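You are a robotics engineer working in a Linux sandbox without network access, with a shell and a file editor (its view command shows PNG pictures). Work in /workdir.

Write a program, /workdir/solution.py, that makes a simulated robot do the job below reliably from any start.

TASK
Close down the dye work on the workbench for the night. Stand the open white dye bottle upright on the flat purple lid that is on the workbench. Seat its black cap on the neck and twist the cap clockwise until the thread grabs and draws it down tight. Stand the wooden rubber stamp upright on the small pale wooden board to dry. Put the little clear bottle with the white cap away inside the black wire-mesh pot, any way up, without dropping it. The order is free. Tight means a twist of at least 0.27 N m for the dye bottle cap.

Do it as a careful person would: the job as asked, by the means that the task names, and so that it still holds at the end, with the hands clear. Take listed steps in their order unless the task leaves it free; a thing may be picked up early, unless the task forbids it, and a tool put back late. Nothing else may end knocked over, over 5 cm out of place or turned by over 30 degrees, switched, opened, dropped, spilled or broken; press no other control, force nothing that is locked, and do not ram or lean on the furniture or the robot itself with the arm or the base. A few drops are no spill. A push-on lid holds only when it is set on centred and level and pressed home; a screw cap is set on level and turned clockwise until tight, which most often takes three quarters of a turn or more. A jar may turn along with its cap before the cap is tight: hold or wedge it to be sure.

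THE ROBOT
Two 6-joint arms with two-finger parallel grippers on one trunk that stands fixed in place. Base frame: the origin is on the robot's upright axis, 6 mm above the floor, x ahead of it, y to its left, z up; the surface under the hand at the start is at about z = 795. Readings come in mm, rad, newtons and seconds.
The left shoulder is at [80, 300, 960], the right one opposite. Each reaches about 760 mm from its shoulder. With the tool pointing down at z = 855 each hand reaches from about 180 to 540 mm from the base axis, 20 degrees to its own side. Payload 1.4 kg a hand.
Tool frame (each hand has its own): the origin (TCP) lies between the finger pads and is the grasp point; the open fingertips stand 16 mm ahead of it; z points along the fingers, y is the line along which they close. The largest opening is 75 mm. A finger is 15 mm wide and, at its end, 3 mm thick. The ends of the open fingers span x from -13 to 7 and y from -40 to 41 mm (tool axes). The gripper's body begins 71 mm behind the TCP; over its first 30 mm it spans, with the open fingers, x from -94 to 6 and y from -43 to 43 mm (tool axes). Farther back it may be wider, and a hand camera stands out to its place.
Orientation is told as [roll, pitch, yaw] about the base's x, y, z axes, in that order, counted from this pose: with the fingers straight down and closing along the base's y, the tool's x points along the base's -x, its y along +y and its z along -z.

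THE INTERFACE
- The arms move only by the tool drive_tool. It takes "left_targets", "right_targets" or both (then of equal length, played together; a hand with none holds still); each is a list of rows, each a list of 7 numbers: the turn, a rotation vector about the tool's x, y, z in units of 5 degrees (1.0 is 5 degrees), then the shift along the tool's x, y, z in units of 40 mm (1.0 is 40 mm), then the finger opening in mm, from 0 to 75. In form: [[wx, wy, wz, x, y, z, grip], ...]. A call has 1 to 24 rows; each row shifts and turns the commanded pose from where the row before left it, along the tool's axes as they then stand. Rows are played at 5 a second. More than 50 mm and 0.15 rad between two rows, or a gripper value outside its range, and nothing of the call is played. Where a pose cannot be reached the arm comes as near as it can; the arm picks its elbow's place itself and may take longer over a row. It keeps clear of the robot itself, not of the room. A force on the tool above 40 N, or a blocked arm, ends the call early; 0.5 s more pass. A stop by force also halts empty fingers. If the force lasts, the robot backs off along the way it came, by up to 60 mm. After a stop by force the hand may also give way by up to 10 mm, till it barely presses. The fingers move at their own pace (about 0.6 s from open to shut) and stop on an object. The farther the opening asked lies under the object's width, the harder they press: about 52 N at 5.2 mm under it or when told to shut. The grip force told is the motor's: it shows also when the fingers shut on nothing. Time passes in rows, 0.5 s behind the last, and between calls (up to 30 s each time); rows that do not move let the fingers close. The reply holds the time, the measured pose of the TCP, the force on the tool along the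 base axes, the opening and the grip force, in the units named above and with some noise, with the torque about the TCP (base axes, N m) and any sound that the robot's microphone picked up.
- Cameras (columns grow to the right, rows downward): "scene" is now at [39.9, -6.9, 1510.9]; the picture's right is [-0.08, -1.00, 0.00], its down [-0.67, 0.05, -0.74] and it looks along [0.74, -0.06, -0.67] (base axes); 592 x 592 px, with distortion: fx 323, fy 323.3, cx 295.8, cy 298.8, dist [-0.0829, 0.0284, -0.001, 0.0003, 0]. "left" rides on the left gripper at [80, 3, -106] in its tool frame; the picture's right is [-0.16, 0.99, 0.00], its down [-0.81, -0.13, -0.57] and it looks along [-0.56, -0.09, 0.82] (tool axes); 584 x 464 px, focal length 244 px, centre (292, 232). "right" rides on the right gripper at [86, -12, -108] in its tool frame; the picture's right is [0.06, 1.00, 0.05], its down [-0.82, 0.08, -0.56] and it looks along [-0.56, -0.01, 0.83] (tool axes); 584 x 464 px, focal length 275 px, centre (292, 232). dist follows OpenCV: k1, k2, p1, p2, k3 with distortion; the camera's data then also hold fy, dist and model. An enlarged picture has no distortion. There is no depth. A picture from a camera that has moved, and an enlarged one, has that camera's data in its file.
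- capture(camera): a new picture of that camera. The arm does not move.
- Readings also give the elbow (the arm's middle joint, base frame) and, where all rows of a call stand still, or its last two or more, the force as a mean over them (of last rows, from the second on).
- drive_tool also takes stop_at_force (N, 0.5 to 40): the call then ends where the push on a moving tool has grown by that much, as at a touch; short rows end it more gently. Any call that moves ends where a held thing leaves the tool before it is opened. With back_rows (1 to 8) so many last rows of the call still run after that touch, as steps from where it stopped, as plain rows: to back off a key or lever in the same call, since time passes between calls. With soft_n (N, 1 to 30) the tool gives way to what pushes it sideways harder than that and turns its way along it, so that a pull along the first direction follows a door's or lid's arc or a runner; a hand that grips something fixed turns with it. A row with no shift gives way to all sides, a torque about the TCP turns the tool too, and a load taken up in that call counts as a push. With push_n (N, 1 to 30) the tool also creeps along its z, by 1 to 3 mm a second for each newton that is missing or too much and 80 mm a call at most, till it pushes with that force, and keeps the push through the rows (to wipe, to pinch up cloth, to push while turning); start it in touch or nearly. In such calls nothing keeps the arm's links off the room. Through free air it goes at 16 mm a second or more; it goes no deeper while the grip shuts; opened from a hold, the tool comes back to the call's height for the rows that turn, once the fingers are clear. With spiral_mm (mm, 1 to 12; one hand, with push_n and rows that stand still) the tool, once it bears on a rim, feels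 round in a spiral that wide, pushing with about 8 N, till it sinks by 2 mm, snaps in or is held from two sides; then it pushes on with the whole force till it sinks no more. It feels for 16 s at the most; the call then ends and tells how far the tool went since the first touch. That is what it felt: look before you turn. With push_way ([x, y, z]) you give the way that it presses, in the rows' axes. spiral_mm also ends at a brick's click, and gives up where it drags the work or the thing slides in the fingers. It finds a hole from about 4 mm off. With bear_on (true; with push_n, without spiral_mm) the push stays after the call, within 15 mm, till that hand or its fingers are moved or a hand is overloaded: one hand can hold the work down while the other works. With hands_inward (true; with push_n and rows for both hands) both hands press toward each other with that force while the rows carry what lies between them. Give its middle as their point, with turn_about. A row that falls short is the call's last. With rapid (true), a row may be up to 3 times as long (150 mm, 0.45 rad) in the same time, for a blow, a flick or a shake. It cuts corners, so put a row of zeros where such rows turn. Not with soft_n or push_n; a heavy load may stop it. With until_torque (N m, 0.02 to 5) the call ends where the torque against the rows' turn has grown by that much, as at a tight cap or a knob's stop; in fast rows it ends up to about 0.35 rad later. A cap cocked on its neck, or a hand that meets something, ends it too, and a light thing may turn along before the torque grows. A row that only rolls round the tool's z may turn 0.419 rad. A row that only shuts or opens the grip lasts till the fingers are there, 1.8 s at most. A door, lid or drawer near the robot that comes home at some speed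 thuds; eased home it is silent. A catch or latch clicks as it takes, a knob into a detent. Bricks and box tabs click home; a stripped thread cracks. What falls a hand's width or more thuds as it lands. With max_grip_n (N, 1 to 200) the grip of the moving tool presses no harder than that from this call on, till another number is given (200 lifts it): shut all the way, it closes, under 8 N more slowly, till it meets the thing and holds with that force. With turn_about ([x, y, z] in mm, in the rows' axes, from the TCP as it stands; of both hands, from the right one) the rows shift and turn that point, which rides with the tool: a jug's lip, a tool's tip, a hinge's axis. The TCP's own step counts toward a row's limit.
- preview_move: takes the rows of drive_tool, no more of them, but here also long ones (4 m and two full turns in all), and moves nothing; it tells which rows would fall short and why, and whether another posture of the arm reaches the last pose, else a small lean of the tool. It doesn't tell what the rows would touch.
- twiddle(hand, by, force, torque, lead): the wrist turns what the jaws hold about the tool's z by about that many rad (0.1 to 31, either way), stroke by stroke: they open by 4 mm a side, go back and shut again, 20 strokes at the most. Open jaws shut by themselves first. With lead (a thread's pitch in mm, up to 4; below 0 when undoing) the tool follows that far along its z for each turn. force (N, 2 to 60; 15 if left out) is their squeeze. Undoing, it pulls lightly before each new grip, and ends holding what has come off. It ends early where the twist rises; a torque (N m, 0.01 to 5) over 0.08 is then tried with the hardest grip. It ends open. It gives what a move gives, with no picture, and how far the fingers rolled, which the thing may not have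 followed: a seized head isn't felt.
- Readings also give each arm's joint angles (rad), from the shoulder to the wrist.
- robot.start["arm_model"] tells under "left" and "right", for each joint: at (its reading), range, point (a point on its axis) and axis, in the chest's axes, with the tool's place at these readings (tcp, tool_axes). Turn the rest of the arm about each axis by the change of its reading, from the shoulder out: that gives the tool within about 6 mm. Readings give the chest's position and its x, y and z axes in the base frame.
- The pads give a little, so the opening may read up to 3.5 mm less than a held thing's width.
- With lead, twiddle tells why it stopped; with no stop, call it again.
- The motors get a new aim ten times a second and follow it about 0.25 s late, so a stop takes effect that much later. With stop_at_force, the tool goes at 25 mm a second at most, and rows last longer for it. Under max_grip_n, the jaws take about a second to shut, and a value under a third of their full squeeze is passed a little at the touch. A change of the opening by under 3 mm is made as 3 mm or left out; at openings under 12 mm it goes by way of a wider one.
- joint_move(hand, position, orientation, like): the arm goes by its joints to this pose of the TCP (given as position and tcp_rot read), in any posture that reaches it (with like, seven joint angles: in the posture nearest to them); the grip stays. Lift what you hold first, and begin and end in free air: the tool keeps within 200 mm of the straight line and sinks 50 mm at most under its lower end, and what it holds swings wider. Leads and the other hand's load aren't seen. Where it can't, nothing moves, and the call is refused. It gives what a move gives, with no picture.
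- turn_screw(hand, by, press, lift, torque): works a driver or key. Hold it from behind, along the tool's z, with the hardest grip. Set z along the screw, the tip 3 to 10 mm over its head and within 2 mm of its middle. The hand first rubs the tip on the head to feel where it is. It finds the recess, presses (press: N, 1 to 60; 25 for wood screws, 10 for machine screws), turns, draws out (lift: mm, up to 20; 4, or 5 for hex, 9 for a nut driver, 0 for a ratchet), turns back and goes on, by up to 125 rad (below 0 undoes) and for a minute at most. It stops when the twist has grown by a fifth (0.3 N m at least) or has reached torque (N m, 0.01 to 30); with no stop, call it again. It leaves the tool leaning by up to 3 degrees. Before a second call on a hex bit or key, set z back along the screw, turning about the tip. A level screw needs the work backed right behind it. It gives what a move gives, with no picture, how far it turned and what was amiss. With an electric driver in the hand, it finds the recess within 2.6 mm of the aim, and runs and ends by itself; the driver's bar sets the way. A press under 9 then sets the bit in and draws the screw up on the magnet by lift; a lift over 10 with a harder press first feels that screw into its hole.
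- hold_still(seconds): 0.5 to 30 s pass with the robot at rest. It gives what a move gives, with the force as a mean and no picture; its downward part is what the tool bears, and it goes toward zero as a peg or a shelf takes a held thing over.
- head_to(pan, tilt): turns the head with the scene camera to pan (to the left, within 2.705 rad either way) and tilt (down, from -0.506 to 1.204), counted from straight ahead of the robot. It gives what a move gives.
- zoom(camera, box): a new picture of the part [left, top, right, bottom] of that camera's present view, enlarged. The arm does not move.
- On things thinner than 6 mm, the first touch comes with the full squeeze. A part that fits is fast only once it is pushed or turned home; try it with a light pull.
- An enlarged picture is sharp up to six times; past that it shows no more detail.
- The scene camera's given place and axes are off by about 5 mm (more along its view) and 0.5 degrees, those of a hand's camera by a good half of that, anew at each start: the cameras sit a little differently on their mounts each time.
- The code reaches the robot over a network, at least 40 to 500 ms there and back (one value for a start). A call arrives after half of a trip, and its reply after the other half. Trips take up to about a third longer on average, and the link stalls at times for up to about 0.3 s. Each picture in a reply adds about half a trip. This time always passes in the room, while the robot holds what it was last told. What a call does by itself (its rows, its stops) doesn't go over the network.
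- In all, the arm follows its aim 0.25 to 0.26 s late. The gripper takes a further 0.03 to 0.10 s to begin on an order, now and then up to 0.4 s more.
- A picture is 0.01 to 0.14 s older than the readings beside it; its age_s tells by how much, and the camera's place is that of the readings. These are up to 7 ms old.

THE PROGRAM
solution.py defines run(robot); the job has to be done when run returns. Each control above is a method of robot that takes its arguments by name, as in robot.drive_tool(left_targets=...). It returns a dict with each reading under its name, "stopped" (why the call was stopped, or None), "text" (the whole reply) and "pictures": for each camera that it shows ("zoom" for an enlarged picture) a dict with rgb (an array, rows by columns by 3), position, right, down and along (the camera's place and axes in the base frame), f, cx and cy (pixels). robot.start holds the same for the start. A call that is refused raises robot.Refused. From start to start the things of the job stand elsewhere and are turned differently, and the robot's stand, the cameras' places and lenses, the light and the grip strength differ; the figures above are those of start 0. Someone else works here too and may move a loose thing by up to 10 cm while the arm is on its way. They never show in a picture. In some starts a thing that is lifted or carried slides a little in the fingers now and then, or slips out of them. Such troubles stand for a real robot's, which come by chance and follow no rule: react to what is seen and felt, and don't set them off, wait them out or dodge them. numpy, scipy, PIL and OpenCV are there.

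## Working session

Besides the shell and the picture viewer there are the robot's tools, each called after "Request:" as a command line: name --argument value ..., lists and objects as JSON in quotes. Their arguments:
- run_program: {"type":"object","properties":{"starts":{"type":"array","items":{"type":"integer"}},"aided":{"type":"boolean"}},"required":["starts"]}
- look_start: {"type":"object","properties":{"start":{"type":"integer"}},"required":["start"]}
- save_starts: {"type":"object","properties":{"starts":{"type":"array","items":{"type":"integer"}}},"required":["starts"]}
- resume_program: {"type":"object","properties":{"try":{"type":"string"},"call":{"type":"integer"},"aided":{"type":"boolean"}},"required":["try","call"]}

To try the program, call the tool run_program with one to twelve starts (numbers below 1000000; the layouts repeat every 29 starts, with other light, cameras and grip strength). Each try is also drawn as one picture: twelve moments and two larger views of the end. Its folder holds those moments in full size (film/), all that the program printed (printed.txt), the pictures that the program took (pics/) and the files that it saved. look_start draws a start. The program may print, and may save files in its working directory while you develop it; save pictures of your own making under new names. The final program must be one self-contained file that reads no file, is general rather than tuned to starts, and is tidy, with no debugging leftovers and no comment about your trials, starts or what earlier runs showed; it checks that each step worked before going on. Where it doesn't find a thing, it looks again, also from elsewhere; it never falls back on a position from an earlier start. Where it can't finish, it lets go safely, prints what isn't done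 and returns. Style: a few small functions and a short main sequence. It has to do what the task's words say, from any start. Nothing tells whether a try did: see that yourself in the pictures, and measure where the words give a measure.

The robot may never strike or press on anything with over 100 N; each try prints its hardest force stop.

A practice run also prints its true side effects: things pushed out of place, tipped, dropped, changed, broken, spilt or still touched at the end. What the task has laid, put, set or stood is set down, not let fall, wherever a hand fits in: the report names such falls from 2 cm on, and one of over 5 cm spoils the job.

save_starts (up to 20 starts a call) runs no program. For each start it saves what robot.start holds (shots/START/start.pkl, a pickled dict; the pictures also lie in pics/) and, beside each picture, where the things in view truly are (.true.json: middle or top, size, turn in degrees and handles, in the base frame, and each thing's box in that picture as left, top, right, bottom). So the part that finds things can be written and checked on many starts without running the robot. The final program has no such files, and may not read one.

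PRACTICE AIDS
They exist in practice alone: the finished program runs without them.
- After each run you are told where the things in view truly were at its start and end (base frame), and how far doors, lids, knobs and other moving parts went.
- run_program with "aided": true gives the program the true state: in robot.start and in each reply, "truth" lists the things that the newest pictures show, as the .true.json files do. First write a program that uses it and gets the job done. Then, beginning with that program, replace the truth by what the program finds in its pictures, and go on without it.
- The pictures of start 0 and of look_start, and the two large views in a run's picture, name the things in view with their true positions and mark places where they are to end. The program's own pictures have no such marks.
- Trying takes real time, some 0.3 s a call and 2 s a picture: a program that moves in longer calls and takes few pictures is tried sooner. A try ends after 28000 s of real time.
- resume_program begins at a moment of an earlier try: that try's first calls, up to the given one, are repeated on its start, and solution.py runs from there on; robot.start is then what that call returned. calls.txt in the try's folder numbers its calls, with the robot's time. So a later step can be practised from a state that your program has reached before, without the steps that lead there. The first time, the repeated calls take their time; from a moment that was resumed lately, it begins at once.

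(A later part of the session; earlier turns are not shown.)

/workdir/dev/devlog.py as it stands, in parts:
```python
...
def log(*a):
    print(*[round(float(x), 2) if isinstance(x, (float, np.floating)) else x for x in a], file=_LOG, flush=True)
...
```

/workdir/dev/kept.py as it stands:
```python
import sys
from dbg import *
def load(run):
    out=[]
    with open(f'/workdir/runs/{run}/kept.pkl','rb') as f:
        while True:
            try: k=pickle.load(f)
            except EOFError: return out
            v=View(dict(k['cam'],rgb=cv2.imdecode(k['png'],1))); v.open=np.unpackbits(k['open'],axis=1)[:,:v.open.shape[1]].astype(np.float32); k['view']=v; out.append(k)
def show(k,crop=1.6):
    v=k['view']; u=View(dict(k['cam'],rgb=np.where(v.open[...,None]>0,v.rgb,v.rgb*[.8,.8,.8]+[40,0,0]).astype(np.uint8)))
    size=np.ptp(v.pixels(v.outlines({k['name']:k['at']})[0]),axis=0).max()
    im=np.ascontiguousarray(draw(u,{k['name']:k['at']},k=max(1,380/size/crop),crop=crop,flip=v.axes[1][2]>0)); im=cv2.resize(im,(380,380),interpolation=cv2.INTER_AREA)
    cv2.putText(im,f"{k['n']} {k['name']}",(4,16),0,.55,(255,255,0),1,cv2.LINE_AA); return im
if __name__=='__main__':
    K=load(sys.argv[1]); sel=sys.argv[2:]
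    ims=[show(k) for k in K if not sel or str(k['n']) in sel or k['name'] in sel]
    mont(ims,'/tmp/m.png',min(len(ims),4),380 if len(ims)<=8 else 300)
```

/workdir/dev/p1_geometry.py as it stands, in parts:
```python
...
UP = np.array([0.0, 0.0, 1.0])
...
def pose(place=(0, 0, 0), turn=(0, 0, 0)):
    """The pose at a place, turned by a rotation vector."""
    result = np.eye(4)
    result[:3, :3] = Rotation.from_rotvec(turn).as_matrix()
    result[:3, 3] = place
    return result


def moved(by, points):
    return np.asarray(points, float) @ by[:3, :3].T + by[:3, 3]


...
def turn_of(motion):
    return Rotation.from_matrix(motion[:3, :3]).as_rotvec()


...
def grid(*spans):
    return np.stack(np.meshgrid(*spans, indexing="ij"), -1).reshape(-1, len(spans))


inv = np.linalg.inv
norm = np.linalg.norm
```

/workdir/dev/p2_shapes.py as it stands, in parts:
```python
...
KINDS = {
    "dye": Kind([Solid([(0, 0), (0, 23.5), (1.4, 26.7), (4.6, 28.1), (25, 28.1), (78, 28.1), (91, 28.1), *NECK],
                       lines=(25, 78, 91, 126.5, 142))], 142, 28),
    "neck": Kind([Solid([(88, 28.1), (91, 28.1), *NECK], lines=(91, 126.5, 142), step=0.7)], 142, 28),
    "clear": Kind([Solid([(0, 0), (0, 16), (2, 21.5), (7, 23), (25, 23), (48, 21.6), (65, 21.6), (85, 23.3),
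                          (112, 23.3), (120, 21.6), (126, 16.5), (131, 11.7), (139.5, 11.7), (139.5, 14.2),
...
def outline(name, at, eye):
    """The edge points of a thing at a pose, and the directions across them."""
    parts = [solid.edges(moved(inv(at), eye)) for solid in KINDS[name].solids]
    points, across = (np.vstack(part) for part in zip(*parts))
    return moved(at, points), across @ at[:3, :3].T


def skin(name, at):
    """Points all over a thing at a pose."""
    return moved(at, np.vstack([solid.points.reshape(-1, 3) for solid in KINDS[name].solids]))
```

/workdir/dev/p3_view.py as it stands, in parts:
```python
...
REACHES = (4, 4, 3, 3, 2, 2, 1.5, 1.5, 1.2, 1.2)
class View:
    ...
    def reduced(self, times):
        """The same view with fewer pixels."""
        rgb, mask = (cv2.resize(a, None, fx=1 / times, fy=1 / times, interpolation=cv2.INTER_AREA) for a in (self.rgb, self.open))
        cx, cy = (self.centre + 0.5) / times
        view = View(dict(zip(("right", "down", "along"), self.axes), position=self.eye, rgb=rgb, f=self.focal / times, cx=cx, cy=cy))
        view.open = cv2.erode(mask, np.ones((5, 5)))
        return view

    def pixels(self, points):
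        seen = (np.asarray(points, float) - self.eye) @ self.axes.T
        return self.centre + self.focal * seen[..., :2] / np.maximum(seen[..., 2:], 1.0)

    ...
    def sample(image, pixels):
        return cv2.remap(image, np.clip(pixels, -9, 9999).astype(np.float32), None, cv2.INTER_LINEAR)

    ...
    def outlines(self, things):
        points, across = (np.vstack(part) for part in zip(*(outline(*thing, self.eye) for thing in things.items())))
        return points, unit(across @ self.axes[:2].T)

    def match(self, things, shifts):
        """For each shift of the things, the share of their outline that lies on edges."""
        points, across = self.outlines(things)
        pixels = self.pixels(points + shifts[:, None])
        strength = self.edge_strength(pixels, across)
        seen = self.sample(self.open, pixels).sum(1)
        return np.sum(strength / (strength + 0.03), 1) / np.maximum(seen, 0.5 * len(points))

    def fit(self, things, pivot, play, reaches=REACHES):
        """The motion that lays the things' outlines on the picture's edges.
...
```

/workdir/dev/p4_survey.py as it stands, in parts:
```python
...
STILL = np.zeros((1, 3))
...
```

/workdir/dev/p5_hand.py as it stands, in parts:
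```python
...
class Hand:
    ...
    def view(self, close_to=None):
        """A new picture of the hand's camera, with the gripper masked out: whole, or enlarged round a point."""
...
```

View /tmp/m.png

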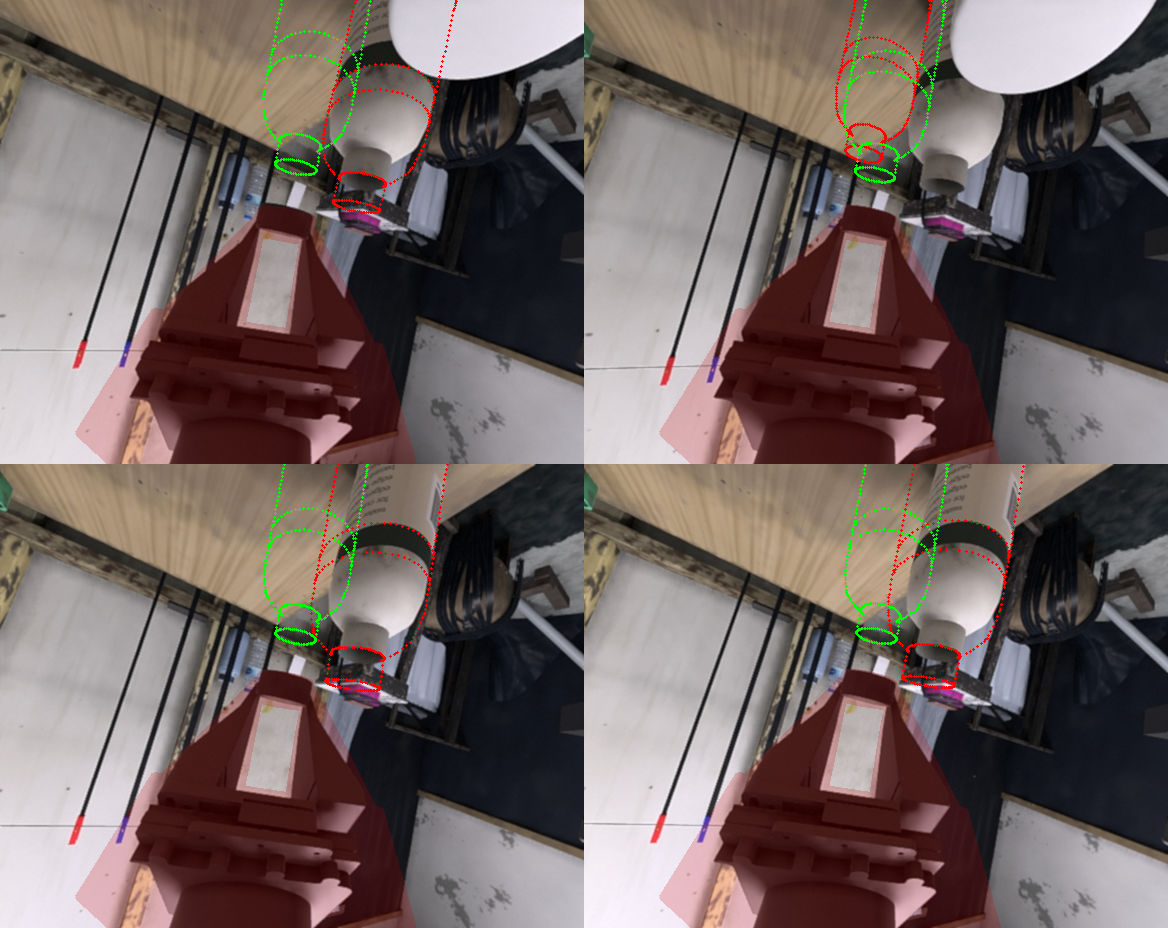

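```bash
cd /workdir/dev; cat >> kept.py <<'E'
def whole(k,w=584):
    v=k['view']; im=np.where(v.open[...,None]>0,v.rgb,v.rgb*[.8,.8,.8]+[40,0,0]).astype(np.uint8).copy()
    for at,c in ((k['expected'],(0,255,0)),(k['at'],(255,0,0))):
        for p in v.pixels(v.outlines({k['name']:at})[0]): cv2.circle(im,tuple(int(x) for x in p),1,c,-1)
    if v.axes[1][2]>0: im=np.ascontiguousarray(im[::-1,::-1])
    im=cv2.resize(im,(w,w*464//584),interpolation=cv2.INTER_AREA)
    cv2.putText(im,f"{k['n']} {k['name']}",(4,16),0,.55,(255,255,0),1,cv2.LINE_AA); return im
def sheet(ims,n):
    ims=ims+[ims[0]*0]*(-len(ims)%n)
    cv2.imwrite('/tmp/m.png',np.vstack([np.hstack(ims[i:i+n]) for i in range(0,len(ims),n)])[...,::-1])
E
python3 -c "
from kept import *
ims=[whole(k,440) for r in ('034_start174','034_start199') for k in [k for k in load(r) if k['name']=='board' and k['view'].rgb.shape[0]==464][:5]]
sheet(ims[:9],3)
"; ./lg 034_start174 "sight (board|stamp)|PLAN stamp|SETBACK|displ|survey" 130 | head -30;  ./lg 034_start199 "sight (board|stamp)|PLAN stamp|SETBACK|displ|survey" 130 | head -30
```

```text
survey False lid[558.8 -60. 0. ] board[702.8 32.9 0. ] pot[601.1 -396.9 0. ] stamp[576.1 118.4 0. ] dye[664.3 -165.2 0. ] clear[73
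PLAN stamp board 0.31 left [576.1 118.4 848.2] [-37.4 59. ] [702.8 32.9 857.2] [-16.6 59. ]
sight stamp 0.63 [1.3 -0.3 -0.4] shift [9.2 0.8 -8.3]
sight stamp 0.54 [1.1 -4.3 0.4] shift [8.1 5. -8.7]
sight board 0.62 [12.1 -7.8 -2.8] shift [-4. 12.9 -5.9]
sight board 0.57 [14.1 -9.8 -8. ] shift [-18.1 22.7 2. ]
sight board 0.58 [0.7 -0.7 -1.1] shift [-18.8 23.4 3.2]
survey False lid[558.9 -59.9 0. ] board[703. 33. 0.] pot[601.1 -397. 0. ] stamp[721.4 18.7 9. ] dye[664.3 -165.2 0. ] clear[737.3 
PLAN stamp board 28.99 left [721.4 18.7 857.2] [-23. 71.] [703. 33. 857.2] [-16.6 71. ]
sight stamp 0.67 [-23.3 21.2 13.6] shift [4.5 2.2 -10.4]
sight stamp 0.69 [-0.4 -0.7 0.8] shift [4.9 2.9 -11.3]
sight board 0.6 [24.5 9.3 14. ] shift [-19.5 -6.4 -25.3]
sight board 0.65 [-3.8 -18.8 23.5] shift [-15.7 12.5 -48.8]
displ stamp 0.26 0.25 [7.3 -22.6 0. ]
displ board 0.55 0.79 [1.2 0.2 0. ]
survey False lid[558.8 -59.9 0. ] board[703.1 33.1 0. ] pot[601.1 -397. 0. ] stamp[738.9 42.3 0. ] dye[664.3 -165.2 0. ] clear[737
PLAN stamp board 19.45 left [738.9 42.3 848.2] [-20.8 71. ] [703.1 33.1 857.2] [-22.5 71. ]
sight stamp 0.6 [-37.2 -11.9 -5.4] shift [17.7 5.6 -19.9]
SETBACK the stamp is no longer where it was
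survey False lid[558.9 -59.9 0. ] board[703.1 33. 0. ] pot[601.1 -397. 0. ] stamp[738.8 42.2 0. ] dye[664.3 -165.2 0. ] clear[737.
survey False lid[558.9 -59.8 0. ] board[703.1 33.1 0. ] pot[601.1 -397. 0. ] stamp[738.9 42.4 0. ] dye[495.8 -245.3 0. ] clear[737
survey True lid[558.8 -60. 0. ] board[703.1 33. 0. ] pot[601.1 -397. 0. ] stamp[738.9 42.2 0. ] dye[493.7 -250.5 0. ] clear[737.2 
displ dye 0.85 0.32 [-0.1 -2.8 0. ]
displ lid 0.8 0.72 [0.2 -0.2 0. ]
survey True lid[558.9 -60. 0. ] board[703.1 33. 0. ] pot[601. -397. 0.] stamp[738.9 42.3 0. ] dye[559.4 -60.6 20. ] clear[737.2 25
survey True lid[559. -60. 0.] board[703.1 32.9 0. ] pot[601. -397. 0.] stamp[738.9 42.2 0. ] dye[559.4 -60.6 20. ] clear[549.2 75.
displ clear 1.0 0.4 [-0.9 0.4 0. ]
displ pot 1.0 0.67 [0.4 -0.3 0. ]
survey True lid[559. -60. 0.] board[703.1 32.9 0. ] pot[601.2 -396.9 0. ] stamp[738.9 42.2 0. ] dye[559.4 -60.6 20. ] clear[607.7 
PLAN stamp board 1.15 left [738.9 42.2 848.2] [-20.8 65. ] [703.1 32.9 857.2] [-22.6 65. ]
survey False lid[560.3 -128.8 0. ] board[627.6 45.8 0. ] pot[566.7 -499.9 0. ] stamp[632.2 213.6 0. ] dye[548.8 -360.9 0. ] clear[
PLAN stamp None 1.16 left [632.2 213.6 853.1] [-44.6 50. ] [532.7 -18.4 853.1] [-70. 50.]
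sight stamp 0.64 [7.9 -6. 3.6] shift [-21.9 -0.7 -6.1]
sight stamp 0.68 [-0.8 0.5 -0.6] shift [-21.1 -1.2 -5.6]
survey False lid[560.3 -128.7 0. ] board[627.5 45.8 0. ] pot[566.6 -499.9 0. ] stamp[538.8 -16.1 0. ] dye[548.8 -360.9 0. ] clear[
PLAN stamp board 2.64 right [538.8 -16.1 853.1] [42.7 59. ] [627.5 45.8 862.1] [61.4 59. ]
sight stamp 0.65 [-1.1 3.6 6.1] shift [-12. -10.8 -21.9]
sight stamp 0.7 [-2.9 2.5 1.1] shift [-9.1 -13.2 -22.9]
sight board 0.42 [7. -28.9 18.3] shift [-16. 15.6 -41.3]
displ stamp 0.69 0.4 [-21. 15.1 0. ]
displ board 0.81 0.77 [-1.4 0.3 0. ]
sight board 0.78 [14.2 -15.1 5.6] shift [-42.9 16.7 -28.6]
sight board 0.82 [7.1 -3.7 0.8] shift [-50.1 20.4 -29.3]
SETBACK the right arm was stopped: out of reach
survey False lid[560.2 -128.7 0. ] board[652.9 29.6 0. ] pot[566.7 -499.9 0. ] stamp[541.9 -13.6 0. ] dye[548.8 -360.8 0. ] clear[
PLAN stamp board 1.5 right [541.9 -13.6 853.1] [42.7 56. ] [652.9 29.6 862.1] [41.1 56. ]
sight stamp 0.68 [-1.3 3.4 5.4] shift [-11. -9.8 -22.2]
sight stamp 0.67 [-0.6 4.5 -0.5] shift [-10.4 -14.4 -21.7]
sight board 0.45 [5.8 -16.9 5. ] shift [-16.2 2.6 -26.7]
displ stamp 0.51 0.4 [-12.9 15.6 0. ]
displ board 0.86 0.73 [-1. 0.2 0. ]
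survey False lid[560.3 -128.8 0. ] board[652.8 29.6 0. ] pot[566.6 -499.9 0. ] stamp[636.8 46.4 9. ] dye[548.8 -360.9 0. ] clear[6
survey False lid[560.2 -128.7 0. ] board[652.8 29.7 0. ] pot[566.6 -499.9 0. ] stamp[636.5 46.4 9. ] dye[508.1 -235.7 0. ] clear[6
survey True lid[560.3 -128.7 0. ] board[652.9 29.7 0. ] pot[566.6 -499.9 0. ] stamp[636.6 46.4 9. ] dye[516.1 -231.4 0. ] clear[63
displ dye 0.86 0.3 [-0.8 -5.4 0. ]
displ lid 0.82 0.72 [0.1 0.1 0. ]
survey True lid[560.2 -128.8 0. ] board[652.8 29.7 0. ] pot[566.6 -499.9 0. ] stamp[637. 46.5 9. ] dye[563.3 -131.5 20. ] clear[63
displ clear 1.0 0.27 [-23.3 9.9 0. ]
displ pot 1.0 0.73 [-0.1 -0.1 0. ]
survey True lid[560.2 -128.7 0. ] board[652.9 29.8 0. ] pot[567. -501.1 0. ] stamp[636.3 46.2 9. ] dye[563.2 -131.4 20. ] clear[57
```

View /tmp/m.png

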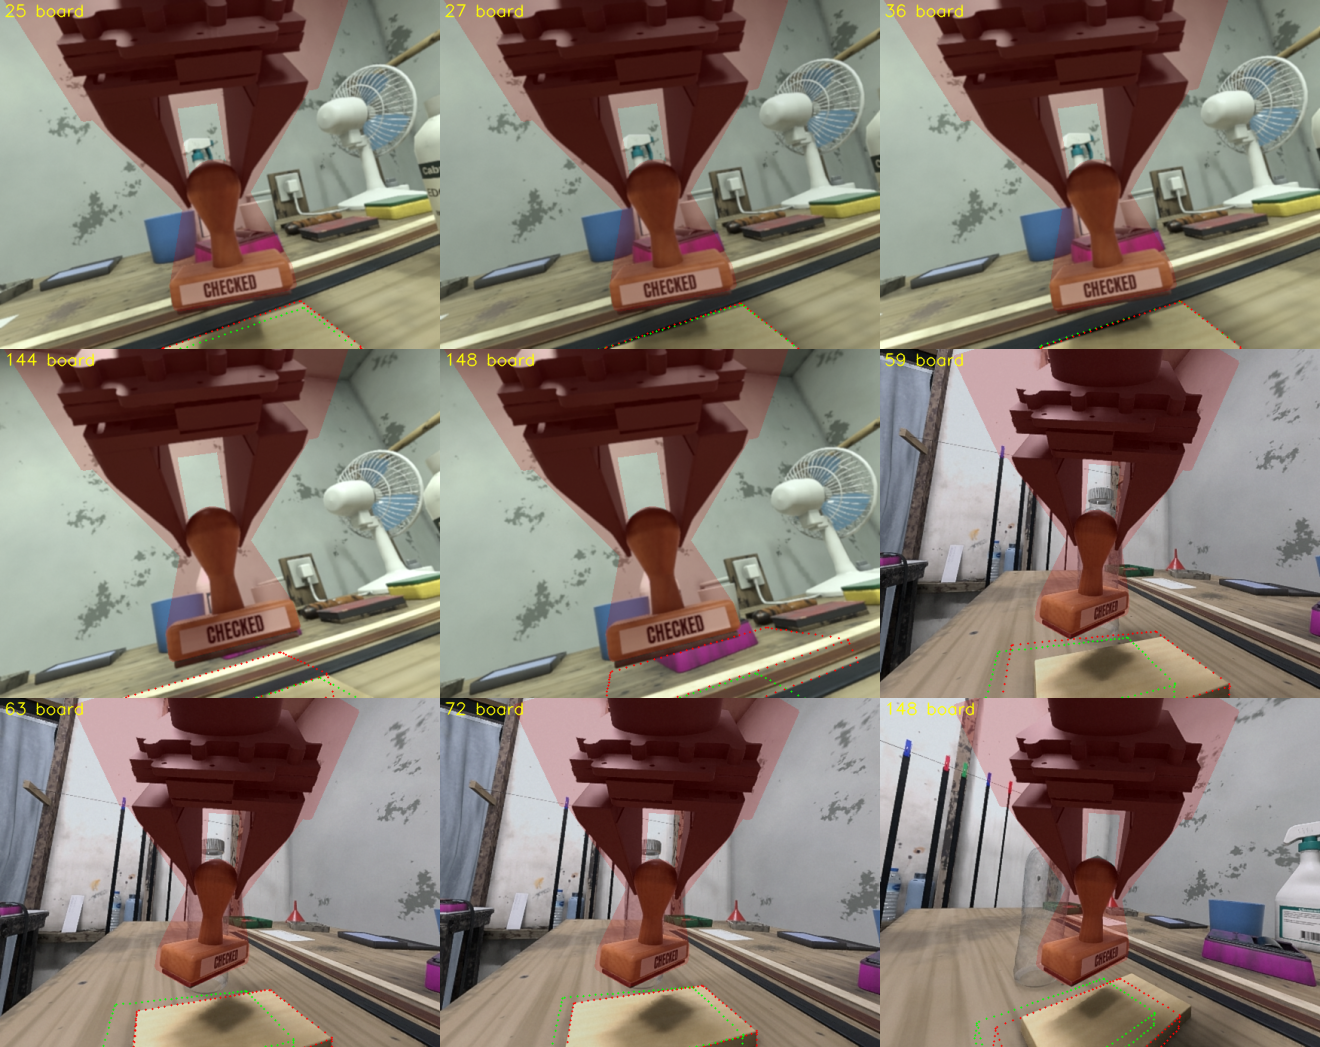

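```bash
cd /workdir/dev; ls ../runs/034_start199; ls ../runs | tr '\n' ' '; cat > t36.py <<'E'
from kept import *
import glob,os
rows=[]
for p in sorted(glob.glob('/workdir/runs/*/kept.pkl')):
    run=p.split('/')[-2]
    with open(p,'rb') as f:
        prev=None
        while True:
            try: k=pickle.load(f)
            except EOFError: break
            c=k['cam']
            if c['position'][2]>1300: continue
            ax=np.array([c['right'],c['down'],c['along']]); name=k['name']
            mid=UP*KINDS['dye' if name=='neck' else name].height*.8
            miss=moved(k['at'],mid)-moved(k['expected'],mid)
            if norm(miss)>0: rows.append((run,k['n'],name,ax@miss,miss))
for name in ('stamp','dye','cap','clear','pot','neck','board'):
    m=np.abs([r[3] for r in rows if r[2]==name])
    print(name,len(m),'p50',np.percentile(m,50,0).round(),'p90',np.percentile(m,90,0).round(),'p98',np.percentile(m,98,0).round(),'max',m.max(0).round())
for r in rows:
    if norm(r[3])>26 and '196' not in r[0]: print(r[0],r[1],r[2],r[3].round(),r[4].round())
E
python3 t36.py; cat p2_shapes.py | head -40
```

```text
calls.txt
cp_cap1.pkl
cp_cap2.pkl
cp_clear1.pkl
cp_dye1.pkl
cp_over.pkl
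cp_stamp1.pkl
cp_stamp2.pkl
cp_stamp3.pkl
cp_stamp4.pkl
film
film.png
kept.pkl
log.txt
pics
printed.txt
solution.py
002_start13 005_start0 006_start0 006_start10 006_start14 006_start2 006_start3 006_start7 007_start14 007_start15 007_start19 007_start2 007_start22 007_start25 007_start29 007_start3 007_start7 007_start8 008_start3 009_start0 010_start0 011_start0 012_start0 013_start0 014_start0 015_start0 016_start0 017_start1 018_start1 019_start1 020_start1 020_start13 020_start15 020_start2 021_start10 021_start27 021_start3 021_start4 021_start7 021_start8 022_start10 023_start34 023_start35 023_start37 023_start38 023_start39 023_start40 023_start41 023_start54 024_start101 024_start103 024_start104 024_start105 024_start106 024_start107 024_start108 024_start96 025_start107 026_start105 026_start109 026_start110 026_start111 026_start113 026_start115 026_start116 026_start125 026_start127 026_start135 027_start109 028_start118 028_start129 028_start130 028_start131 028_start132 028_start138 028_start140 028_start141 029_start140 030_start140 031_start140 032_start130 033_start146 033_start148 033_start158 033_start159 033_start160 033_start164 033_start167 033_start170 034_start174 034_start176 034_start178 034_start179 034_start196 034_start199 stamp 154 p50 [2. 1. 2.] p90 [5. 4. 6.] p98 [16.  9. 13.] max [26. 21. 28.]
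dye 372 p50 [2. 2. 2.] p90 [ 8. 10.  8.] p98 [17. 16. 23.] max [36. 33. 33.]
cap 353 p50 [1. 1. 1.] p90 [4. 6. 5.] p98 [13. 12. 14.] max [24. 18. 23.]
clear 233 p50 [1. 1. 2.] p90 [9. 7. 7.] p98 [19. 12. 17.] max [31. 25. 26.]
pot 35 p50 [4. 3. 4.] p90 [17.  5. 10.] p98 [20.  7. 15.] max [23.  7. 16.]
neck 367 p50 [1. 0. 1.] p90 [3. 2. 3.] p98 [ 7.  4. 11.] max [12. 13. 16.]
board 21 p50 [8. 3. 7.] p90 [20.  9. 21.] p98 [22. 22. 23.] max [22. 24. 23.]
017_start1 50 clear [ 14. -21. -16.] [-17.  14. -20.]
021_start10 152 dye [ 9. -7. 25.] [ 19. -17. -11.]
023_start38 303 clear [ 12.  25. -18.] [-10.  27.  17.]
023_start38 325 clear [-28. -21. -26.] [  4. -34. -27.]
023_start38 395 clear [-31. -23. -22.] [  9. -33. -27.]
024_start106 108 dye [-13.  -8.  26.] [  6. -29.  -7.]
024_start106 462 dye [-14.  26.   3.] [-15. -11.  23.]
026_start110 191 dye [-10.   9. -25.] [-24. -12.  10.]
026_start125 89 cap [-19. -10. -16.] [ 13. -23.  -7.]
033_start170 262 dye [ -6.  15. -21.] [-20.  -9.  14.]
034_start174 134 stamp [ 11.  21. -24.] [-23.  21.  14.]
034_start174 144 board [19.  3. 23.] [24.  9. 14.]
034_start174 148 board [-14.  24.  11.] [ -4. -19.  23.]
034_start174 175 stamp [-26.  10. -28.] [-37. -12.  -5.]
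034_start174 470 board [22.  4. 23.] [28.  8. 14.]
034_start199 59 board [-20.  19. -21.] [  7. -29.  18.]
from p1_geometry import *  #dev


# -------------------------------------------------------------------- shapes

class Solid:
    """A profile of (height, radius) points swept round a point or a rectangle.

    lines: the heights at which a crease or a printed line runs round it.
    """

    def __init__(self, profile, half_sides=(0, 0), lines=(), step=3):
        levels = [np.array(profile[:1], float)]
        for a, b in zip(profile, profile[1:]):
            levels.append(np.linspace(a, b, int(abs(b[0] - a[0]) / step) + 2)[1:])
        height, radius = np.vstack(levels).T
        spine, self.outward = self.section(half_sides, radius.max())
        self.points = spine + radius[:, None, None] * self.outward + height[:, None, None] * UP
        self.middles = (self.points[1:] + self.points[:-1]) / 2
        self.normals = unit(np.diff(height)[:, None, None] * self.outward - np.diff(radius)[:, None, None] * UP)
        self.lined = np.isin(height[1:-1], lines)[:, None]

    @staticmethod
    def section(half_sides, radius):
        corners = np.array([[1, 1, 0], [-1, 1, 0], [-1, -1, 0], [1, -1, 0], [1, 1, 0]]) * [*half_sides, 0]
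        spine, angles = [], []
        for k in range(4):
            arc = np.linspace(k, k + 1, int(radius * 0.6) + 1, endpoint=False)
            side = np.linspace(corners[k], corners[k + 1], int(norm(corners[k + 1] - corners[k]) / 4))
            spine += [corners[k]] * len(arc) + list(side)
            angles += list(arc) + [k + 1] * len(side)
        return np.array(spine), heading(np.array(angles) * np.pi / 2)

    def edges(self, eye):
        """Points of the outline and the lines that the eye sees, and the directions across them."""
        facing = np.sum(self.normals * (eye - self.middles), -1)
        front = facing > 0
        ring = (front[1:] != front[:-1]) | (self.lined & front[1:])
        rims = self.points[1:-1]
        across_rims = np.cross(np.cross(UP, self.outward), eye - rims)
```

```bash
cd /workdir/dev; cat > t37.py <<'E'
import re,glob,numpy as np
num=lambda s:np.array([float(x) for x in s.replace(',',' ').split()])
R=[]
for p in sorted(glob.glob('/workdir/runs/0[23]*/log.txt')):
    run=p.split('/')[-2]
    if run[:3] not in ('021','023','024','026','028','033','034') or run[-3:] in('174','199','196'): continue
    hist={'l':[],'r':[]}; cal={}; side=None; pos={}; lastpos={}
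    for l in open(p):
        m=re.match(r'\s+#\d+ t\S+ ([lr]) n\d+ \[(.*?)\] \[(.*?)\]',l)
        if m: pos[m[1]]=np.r_[num(m[2]),num(m[3])]
        m=re.match(r'\s+#\d+ (capture|zoom) (left|right)',l)
        if m: side=m[2][0]
        m=re.match(r'cal (\w)\w+ (\S+) \[.*?\] \[(.*?)\]',l)
        if m and float(m[2])>.4: cal[m[1]]=num(m[3]); hist[m[1]]=[num(m[3])]; lastpos[m[1]]=pos[m[1]]
        m=re.match(r'sight (\w+) (\S+) \[(.*?)\] shift \[(.*?)\]',l)
        if m and side in cal and float(m[2])>.45:
            new=num(m[4]); prev=new+num(m[3])
            if np.linalg.norm(pos[side][:3]-lastpos[side][:3])>150:
                if len(hist[side])>1: R.append((new,prev,cal[side],np.mean(hist[side],0)))
                hist[side].append(new)
            lastpos[side]=pos[side]
R=np.array(R); print(len(R))
for name,pred in (('prev',R[:,1]),('cal',R[:,2]),('mean',R[:,3]),('half',(R[:,1]+R[:,2])/2),('zero',0*R[:,1]),('.7mean',R[:,3]*[.7,.7,1]),('.6prev',R[:,1]*[.6,.6,.9])):
    e=R[:,0]-pred; n=np.linalg.norm(e,axis=1)
    print(name,e.mean(0).round(1),e.std(0).round(1),np.percentile(n,[50,90,98,100]).round())
E
python3 t37.py
```

```text
216
prev [ 0.1 -0.8 -0.8] [6.4 5.6 4.4] [ 7. 15. 23. 28.]
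cal [ 0.2  0.3 -3.2] [5.1 4.9 4.2] [ 7. 14. 19. 25.]
mean [ 0.4 -0.5 -2. ] [5.2 4.8 3.8] [ 6. 13. 17. 26.]
half [ 0.1 -0.3 -2. ] [5.1 4.6 3.8] [ 6. 12. 18. 25.]
zero [-3.2 -1.3 -4.3] [7.6 6.9 9.1] [13. 20. 28. 33.]
.7mean [-0.7 -0.7 -2. ] [5.2 4.5 3.8] [ 6. 12. 17. 27.]
.6prev [-1.2 -1.  -1.1] [5.6 5.1 4.3] [ 7. 13. 19. 27.]
```

```bash
cd /workdir/dev; cat > t38.py <<'E'
from kept import *
import time
def spot2(view, name, at, spans):
    rough = view.reduced(max(view.focal / norm(skin(name, at).mean(0) - view.eye) / 1.3, 1))
    shifts = grid(*(np.arange(-span, span + 0.1, 1.5) for span in spans[:2]), np.linspace(-spans[2], spans[2], 7)) @ view.axes
    at = pose(shifts[np.argmax(rough.match({name: at}, shifts) - norm(shifts, axis=1) / 500)]) @ at
    for each, reaches in ((rough, REACHES[-4:]), (view, REACHES)):
        at = each.fit({name: at}, skin(name, at).mean(0), np.repeat([0.03, 4], 3), reaches) @ at
    return view.match({name: at}, STILL)[0], at
ims=[]
for k in [k for k in load('034_start196') if k['name']=='dye'][2:6]:
  for sp in ((54,27,33),):
    t=time.time(); m,at=spot2(k['view'],'dye',k['expected'],sp); miss=moved(at,UP*115)-moved(k['expected'],UP*115)
    print(k['n'],sp,round(m,2),miss.round(),(k['view'].axes@miss).round(),round(time.time()-t,1), np.degrees(turn_of(at@inv(k['expected']))).round(1))
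    ims.append(whole(dict(k,at=at),440))
for r in ('174','199','196','176','178','179'):
  for k in load('034_start'+r):
    if k['name']=='board' and k['view'].eye[2]<1300:
        v=k['view']; m,at=spot2(v,'board',k['expected'],(33,9,6)); miss=at[:3,3]-k['expected'][:3,3]
        shown=v.sample(v.open,v.pixels(outline('board',at,v.eye)[0])[None]).mean()
        print(r,k['n'],round(m,2),round(shown,2),miss.round(),(v.axes@miss).round(),(v.axes@(k['at']-k['expected'])[:3,3]).round())
        if (r,k['n']) in (('174',25),('174',144),('199',59),('199',148),('174',470)): ims.append(whole(dict(k,at=at),440))
sheet(ims,3)
E
python3 t38.py
```

```text
Traceback (most recent call last):
  File "/workdir/dev/t38.py", line 13, in <module>
    t=time.time(); m,at=spot2(k['view'],'dye',k['expected'],sp); miss=moved(at,UP*115)-moved(k['expected'],UP*115)
                        ~~~~~^^^^^^^^^^^^^^^^^^^^^^^^^^^^^^^^^^
  File "/workdir/dev/t38.py", line 9, in spot2
    return view.match({name: at}, STILL)[0], at
                                  ^^^^^
NameError: name 'STILL' is not defined
```

View /tmp/m.png

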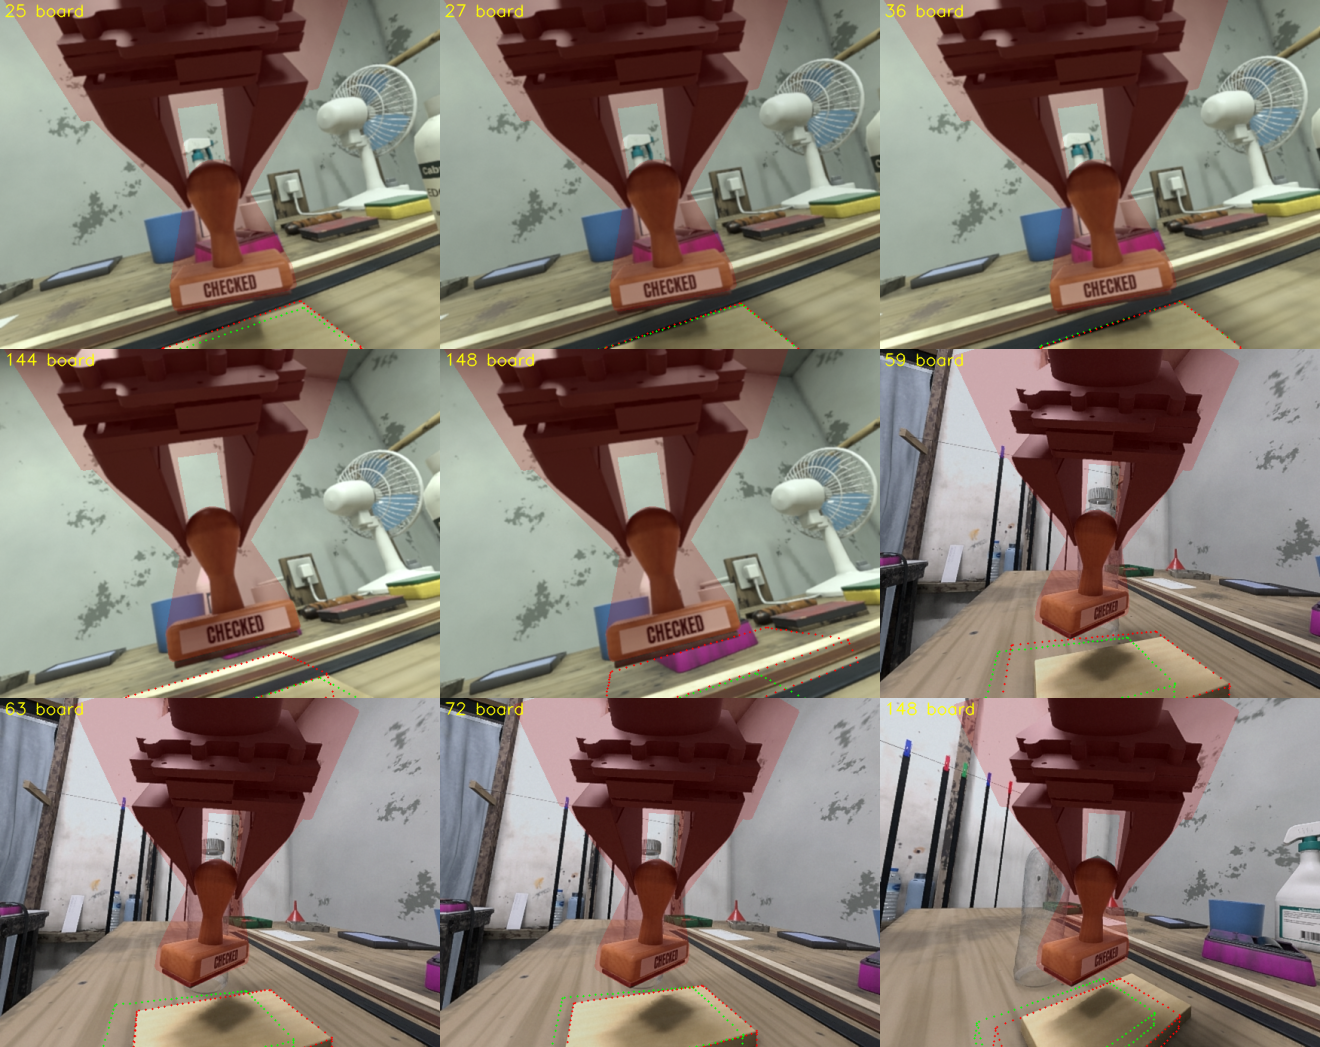

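```bash
cd /workdir/dev; sed -i '1a from p8_steps import *' t38.py; python3 t38.py
```

```text
114 (54, 27, 33) 0.6 [-42.   6.   5.] [ 40.  12. -10.] 1.0 [ 4.1  2.5 -0. ]
177 (54, 27, 33) 0.56 [-44.   7.   4.] [ 42.  10. -11.] 0.7 [ 2.2  1.1 -0. ]
328 (54, 27, 33) 0.69 [-43.   7.   8.] [ 41.  15. -10.] 0.6 [3.8 2.7 0. ]
385 (54, 27, 33) 0.69 [-41.   6.   8.] [ 39.  14. -10.] 0.6 [3.9 3.1 0. ]
174 25 0.55 0.33 [ 2. -0.  3.] [1. 3. 2.] [-3. -4. 14.]
174 27 0.54 0.33 [ 4. -3. -2.] [-1. -3.  5.] [-5. -9. 16.]
174 36 0.58 0.38 [ 1. -1. -1.] [-1. -1.  1.] [-1. -1.  1.]
174 144 0.37 0.33 [ 7. 10. 12.] [14.  7.  6.] [19.  3. 22.]
174 148 0.49 0.42 [ -3. -22.   7.] [-20.   9.   8.] [-14.  24.  11.]
174 470 0.37 0.35 [14. 20. 13.] [27.  7.  6.] [22.  4. 23.]
199 59 0.78 0.53 [ 25. -19.   5.] [-31.   3.  -7.] [-20.  19. -21.]
199 63 0.58 0.5 [ 23. -10.   2.] [-25.  -1.   0.] [-20.   4.  -7.]
199 72 0.82 0.56 [ 7. -4.  1.] [-8. -0. -1.] [-8. -0. -1.]
199 148 0.68 0.66 [ 25. -18.   6.] [-31.   2.   5.] [-16.   4.  -8.]
199 419 0.66 0.67 [-4.  1.  4.] [-2.  4. -3.] [-2.  3. -3.]
196 29 0.72 0.97 [-4. 21.  4.] [20.  8.  4.] [20.  8.  3.]
196 32 0.66 1.0 [-0. -1. -2.] [-0. -2. -0.] [-0. -2. -0.]
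176 29 0.57 0.35 [-4. -4.  1.] [-5.  2.  1.] [-5.  1.  5.]
176 31 0.58 0.36 [-3.  3.  1.] [-1.  1. -4.] [-1.  0. -2.]
178 27 0.74 0.74 [-5.  4.  3.] [ 3.  3. -6.] [ 3.  3. -6.]
178 30 0.71 0.86 [1. 2. 1.] [2. 1. 0.] [2. 1. 0.]
179 28 0.76 0.94 [-6. -7.  4.] [-8.  5.  2.] [-8.  5.  2.]
179 32 0.74 0.89 [1. 1. 0.] [ 1.  0. -0.] [ 1.  0. -0.]
```

```bash
cd /workdir/dev; awk '/#4[6-9] /||f{f=1;print} /#8[0-9] /{exit}' ../runs/034_start199/log.txt | grep -v "miss" | sed 's/  */ /g; s/\[ /[/g; s/ T \[.*\] g/ g/' | cut -c1-200
```

```text
 #46 zoom scene
 find lid 0.78
 refind lid 0.78 [563.9 -129.5 786.3]
 refind lid 0.78 [563.9 -129.5 786.3]
 find board 0.8
 refind board 0.8 [627.3 45.8 791.3]
 refind board 0.8 [627.3 45.8 791.3]
 find pot 0.77
 refind pot 0.76 [566.9 -500.2 790.7]
 refind pot 0.76 [566.9 -500.2 790.7]
 find stamp 0.52
 refind stamp 0.53 [539.6 -16. 790.2]
 refind stamp 0.54 [537.6 -16.1 792.7]
 find dye 0.73
 refind dye 0.73 [548.5 -360.6 791.4]
 refind dye 0.73 [548.9 -360.9 791. ]
 find clear 0.59
 refind clear 0.59 [630.8 114.9 795.3]
 refind clear 0.59 [630.8 114.9 795.3]
 find cap 0.88
 refind cap 0.88 [620.1 -271.3 784.5]
 refind cap 0.88 [620.1 -271.3 784.5]
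survey False lid[560.3 -128.7 0. ] board[627.5 45.8 0. ] pot[566.6 -499.9 0. ] stamp[538.8 -16.1 0. ] dye[548.8 -360.9 0. ] clear[634.8 115.8 0. ] cap[614.7 -269. 0. ]
CHECKPOINT stamp2 46
PLAN stamp board 2.64 right [538.8 -16.1 853.1] [42.7 59. ] [627.5 45.8 862.1] [61.4 59. ]
travel right 2.56 [482. -68. 899.]
 #47 t98.7 r n12 [491.3 -62.8 914.3] [-4.4 -63.7 47.7] F [-4.4 -0.7 -0.1] g 63.1 0.1 
 #48 capture right
sight stamp 0.65 [-1.1 3.6 6.1] shift [-12. -10.8 -21.9]
 #49 t101.1 r n5 [523.8 -33.6 897.9] [-4.7 -63.8 48.4] F [-6.1 -3.7 1.2] g 63.1 0.1 
 #50 capture right
sight stamp 0.7 [-2.9 2.5 1.1] shift [-9.1 -13.2 -22.9]
 #51 t103.9 r n8 [548.4 -3.1 878.1] [-4.6 -64.1 48. ] F [-4. -2.6 0.5] g 63.1 0.0 
 #52 t107.1 r n4 [548.8 -2.1 878.2] [-4.7 -64.1 48.1] F [-3.5 -3.1 1.9] g 30.0 21.2 {'max_grip_n': 25} 
 #53 t108.7 r n4 [547.9 -3.1 879.8] [-3.7 -63. 47.2] F [0.3 0. -2. ] g 30.0 21.6 
 #54 t110.4 r n5 [544. -4.2 898.2] [-3.1 -62.6 46.9] F [-1.4 -2.7 -3.7] g 30.0 21.6 
 #55 t111.8 r n3 [547.6 -3.9 904.1] [-3.7 -63.3 47.2] F [-0.9 0.6 -2.4] g 30.0 21.6 
travel right 9.44 [628. 46. 897.]
 #56 t113.9 r n6 [598.2 35.9 930.5] [-5.8 -65.5 59.7] F [-6.4 -1.1 -0.2] g 30.0 21.7 
 #57 t115.7 r n5 [640.2 56.1 923. ] [-4.9 -64.3 66.6] F [-8.6 -3.8 -1.3] g 30.0 21.6 
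 #58 t117.0 r n3 [637.2 58.5 918.3] [-3.1 -63.5 65.5] F [-7.4 -4. -0.7] g 30.0 21.2 
 #59 capture right
sight board 0.42 [7. -28.9 18.3] shift [-16. 15.6 -41.3]
 #60 zoom scene
displ stamp 0.69 0.4 [-21. 15.1 0. ]
displ board 0.81 0.77 [-1.4 0.3 0. ]
 #61 t119.8 r n4 [652.3 50.6 921.6] [-5.1 -64.3 67.9] F [-8.3 -3.2 -1. ] g 30.0 20.9 
 #62 t121.2 r n3 [657.2 43.6 920.8] [-4.6 -64.1 66.8] F [-8.3 -2.6 0.8] g 30.0 21.9 
 #63 capture right
sight board 0.78 [14.2 -15.1 5.6] shift [-42.9 16.7 -28.6]
 #64 t123.2 r n4 [666.1 33.3 923.2] [-4. -64.1 66.1] F [-5.9 -1.9 0.1] g 30.0 21.6 ['right hand out of reach, approached as far as the arm can: row 3 (row 3: the arm is stretched; short by 6.0 mm and 
 #65 t124.4 r n3 [666.9 29.9 918.6] [-3.2 -63.7 65.2] F [0.9 1.3 0.2] g 30.0 22.0 ['right hand out of reach, approached as far as the arm can: row 2 (row 2: the arm is stretched; short by 5.0 mm and 0
 #66 t125.6 r n3 [665.4 32.3 928.3] [-5.4 -63.9 67.7] F [-4.8 -0.7 1.3] g 30.0 21.9 ['right hand out of reach, approached as far as the arm can: row 2 (row 2: the arm is stretched; short by 5.0 mm and
 #67 t126.8 r n3 [667.4 26.7 926.3] [-4.3 -63.7 66.3] F [-1. 0.2 0.4] g 30.0 21.7 ['right hand out of reach, approached as far as the arm can: row 2 (row 2: the arm is stretched; short by 6.0 mm and 0
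 #68 t127.9 r n3 [665.5 30.2 924.2] [-3.7 -63.6 66.1] F [-0.7 0.1 0.8] g 30.0 21.7 ['right hand out of reach, approached as far as the arm can: row 2 (row 2: the arm is stretched; short by 4.0 mm and 
 #69 t129.7 r n3 [673.9 20.7 928.6] [-5.7 -64.6 67.1] F [0.5 0.9 -1.4] g 30.0 21.2 
 #70 t131.0 r n3 [663.2 33. 903.9] [-2.5 -62.8 65.5] F [-5.3 -2. -1.2] g 30.0 21.8 
 #71 t132.2 r n4 [665.4 33.6 920.2] [-5.9 -63.6 68.4] F [-2. -1.4 -0.9] g 30.0 21.7 ['right hand out of reach, approached as far as the arm can: row 2 (row 2: the arm is stretched; short by 9.0 mm and
 #72 capture right
sight board 0.82 [7.1 -3.7 0.8] shift [-50.1 20.4 -29.3]
 #73 t133.9 r n3 [666.5 33.2 923.5] [-5.8 -64. 68.3] F [-1.1 -0.4 1. ] g 30.0 22.3 ['right hand out of reach, approached as far as the arm can: row 2 (row 2: the arm is stretched; short by 15.0 mm and
 #74 t135.0 r n3 [666.2 32.4 923.9] [-4.8 -64.1 67.2] F [-5.8 -1.2 0.9] g 30.0 22.1 ['right hand out of reach, approached as far as the arm can: row 2 (row 2: the arm is stretched; short by 14.0 mm an
 #75 t136.2 r n3 [666.7 30.6 924.2] [-4.3 -64.1 66.6] F [0.3 -0.1 0.9] g 30.0 21.9 ['right hand out of reach, approached as far as the arm can: row 2 (row 2: the arm is stretched; short by 13.0 mm and
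 #76 t137.6 r n3 [666. 29.6 917.7] [-2.9 -63.6 65.4] F [-5.7 -2. 0.5] g 30.0 20.8 ['right hand out of reach, approached as far as the arm can: row 2 (row 2: the arm is stretched; short by 12.0 mm and 
 #77 t138.7 r n3 [667. 29.5 921.3] [-3.8 -63.9 66.3] F [-5. -1.5 1.1] g 30.0 21.7 ['right hand out of reach, approached as far as the arm can: row 2 (row 2: the arm is stretched; short by 13.0 mm and 
 #78 t139.9 r n3 [667.5 29.7 926.4] [-4.7 -64.3 67. ] F [-3.3 -1.2 0.4] g 30.0 21.5 ['right hand out of reach, approached as far as the arm can: row 2 (row 2: the arm is stretched; short by 11.0 mm an
 #79 t141.1 r n3 [668. 28.7 928.1] [-4.9 -64.3 67.1] F [-2.1 -0.3 0.6] g 30.0 21.6 ['right hand out of reach, approached as far as the arm can: row 2 (row 2: the arm is stretched; short by 11.0 mm and
 #80 t142.2 r n3 [668.9 27.2 928. ] [-5. -64.3 67.1] F [-3.3 -0.4 0.5] g 30.0 21.7 ['right hand out of reach, approached as far as the arm can: row 2 (row 2: the arm is stretched; short by 10.0 mm and
```

```bash
cd /workdir/dev; awk '/#81 /||f{f=1;print} /#11[0-9] /{exit}' ../runs/034_start199/log.txt | grep -v "miss" | sed 's/  */ /g; s/\[ /[/g; s/ T \[.*\] g/ g/; s/right hand out of reach.*short by/OOR/' | cut -c1-120; python3 -c "
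from kept import *
ims=[whole(k,584) for k in load('034_start199') if k['n'] in (59,60,63,72)]
sheet([ims[0],ims[1],ims[3],ims[4]],2)
"
```

```text
 #81 t143.4 r n3 [668.9 27.1 926.9] [-4.5 -64.2 66.5] F [-2.3 -0.5 0.9] g 30.0 21.6 ['OOR 11.0 mm and 0.0 rad)']
 #82 t144.5 r n3 [666.7 29.9 925.3] [-3.8 -64. 66. ] F [-1.3 -0.7 2. ] g 30.0 21.8 ['OOR 10.0 mm and 0.0 rad)']
 #83 t145.7 r n3 [671.7 20.4 923.5] [-4.1 -64.1 65.9] F [-1.3 -0.5 1.8] g 30.0 21.7 ['OOR 10.0 mm and 0.0 rad)']
 #84 t147.0 r n3 [673.6 17.4 923.8] [-4.3 -64.1 65.9] F [-0.3 -1.4 1. ] g 30.0 21.5 ['OOR 8.0 mm and 0.0 rad)']
 #85 t148.2 r n3 [672.9 19.4 924. ] [-4.7 -64.3 66.5] F [-0.1 -0.5 0.5] g 30.0 21.6 ['OOR 9.0 mm and 0.017 rad)']
 #86 t149.3 r n3 [673.8 19.3 922.1] [-5. -64.4 66.8] F [1.7 -0.5 -1.8] g 30.0 21.8 ['OOR 7.0 mm and 0.017 rad)']
 #87 t150.5 r n3 [672.2 21.2 918.8] [-4.3 -64.1 66.5] F [1. 0.1 -0.7] g 30.0 21.1 ['OOR 7.0 mm and 0.017 rad)']
 #88 t151.7 r n3 [672.2 21.2 918.8] [-4.3 -64.1 66.5] F [0.9 -0.2 0.5] g 30.0 21.5 ['OOR 7.0 mm and 0.0 rad)']
 #89 t152.8 r n3 [670.1 20.7 901.7] [-2. -63.1 64.4] F [5. 0.6 -1.4] g 30.0 21.7 ['OOR 7.0 mm and 0.0 rad)']
SETBACK the right arm was stopped: out of reach
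 #90 capture left
 #91 capture right
 #92 capture scene
 #93 t155.6 r n5 [667.9 23.7 921.1] [-4. -63.5 66.4] F [1. 0.5 -1.4] g 30.0 21.1 ['OOR 9.0 mm and 0.0 rad)']
 #94 t156.7 r n3 [667.3 23.6 922.3] [-3.8 -63.4 66.2] F [-0.5 -0.5 -1.5] g 30.0 21.6 ['OOR 5.0 mm and 0.0 rad)']
 #95 t158.1 r n3 [667.2 21.1 921.3] [-3.7 -62.9 65.8] F [0.3 1. -2.9] g 30.0 21.6 
 #96 t159.3 r n3 [667.8 20.5 921.6] [-3.8 -62.9 65.8] F [0.5 1.3 -2.4] g 30.0 21.4 ['OOR 8.0 mm and 0.0 rad)']
 #97 t160.5 r n3 [663.4 26.1 925. ] [-4.4 -62.6 66.9] F [-1.9 0.2 -1. ] g 30.0 21.7 ['OOR 4.0 mm and 0.0 rad)']
 #98 t161.7 r n3 [668.3 17.2 929.4] [-4.6 -62.8 66.1] F [0.7 0.9 -5.1] g 30.0 21.7 ['OOR 6.0 mm and 0.0 rad)']
 #99 t162.9 r n3 [671.8 13.2 930.3] [-5.6 -63.2 66.9] F [-0.2 0.1 -1.2] g 30.0 21.7 ['OOR 4.0 mm and 0.0 rad)']
 #100 t164.1 r n3 [671.7 12.4 930.3] [-4.4 -63.4 65.8] F [0.5 -0.7 -1.4] g 30.0 20.8 ['OOR 8.0 mm and 0.017 rad)']
travel right 8.02 [539. -16. 888.]
 #101 t166.2 r n6 [603.8 9.3 915.8] [-2.9 -63. 56.8] F [2.8 1.1 -1.3] g 30.0 21.2 
 #102 t168.1 r n6 [550. -7.3 913.3] [-5.3 -64. 48.3] F [6.4 2.1 -1. ] g 30.0 21.6 
 #103 t169.5 r n3 [547.8 -3.5 913.4] [-4.6 -64.2 47.9] F [4.6 2.2 -2.7] g 30.0 20.9 
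 #104 t170.8 r n3 [548.5 -3.1 914.2] [-4.9 -64.5 48.2] F [2.8 0.9 -0.2] g 30.0 21.2 
 #105 t172.2 r n3 [548.5 -2.5 913.8] [-4.2 -64.8 47.7] F [-0.2 -0.3 -0.4] g 30.0 21.3 
 #106 t173.6 r n3 [548.3 -2.7 913. ] [-4.2 -64.7 47.6] F [-0.6 -0.5 0.6] g 30.0 21.7 
 #107 t174.9 r n3 [547.6 -3.3 911.8] [-4.4 -64.4 47.7] F [-0.2 0.3 0.9] g 30.0 21.9 
 #108 t176.3 r n3 [547.4 -3.7 906.1] [-4.2 -63.9 47.4] F [-0.4 -1.7 0.3] g 30.0 21.8 
 #109 t177.7 r n3 [547.9 -3. 902.5] [-4.2 -63.9 47.4] F [0.5 -0.6 1.6] g 30.0 21.1 
 #110 t179.1 r n3 [548.3 -3.7 898.9] [-4.7 -64. 48. ] F [0.1 -0.7 1.3] g 30.0 21.5 
```

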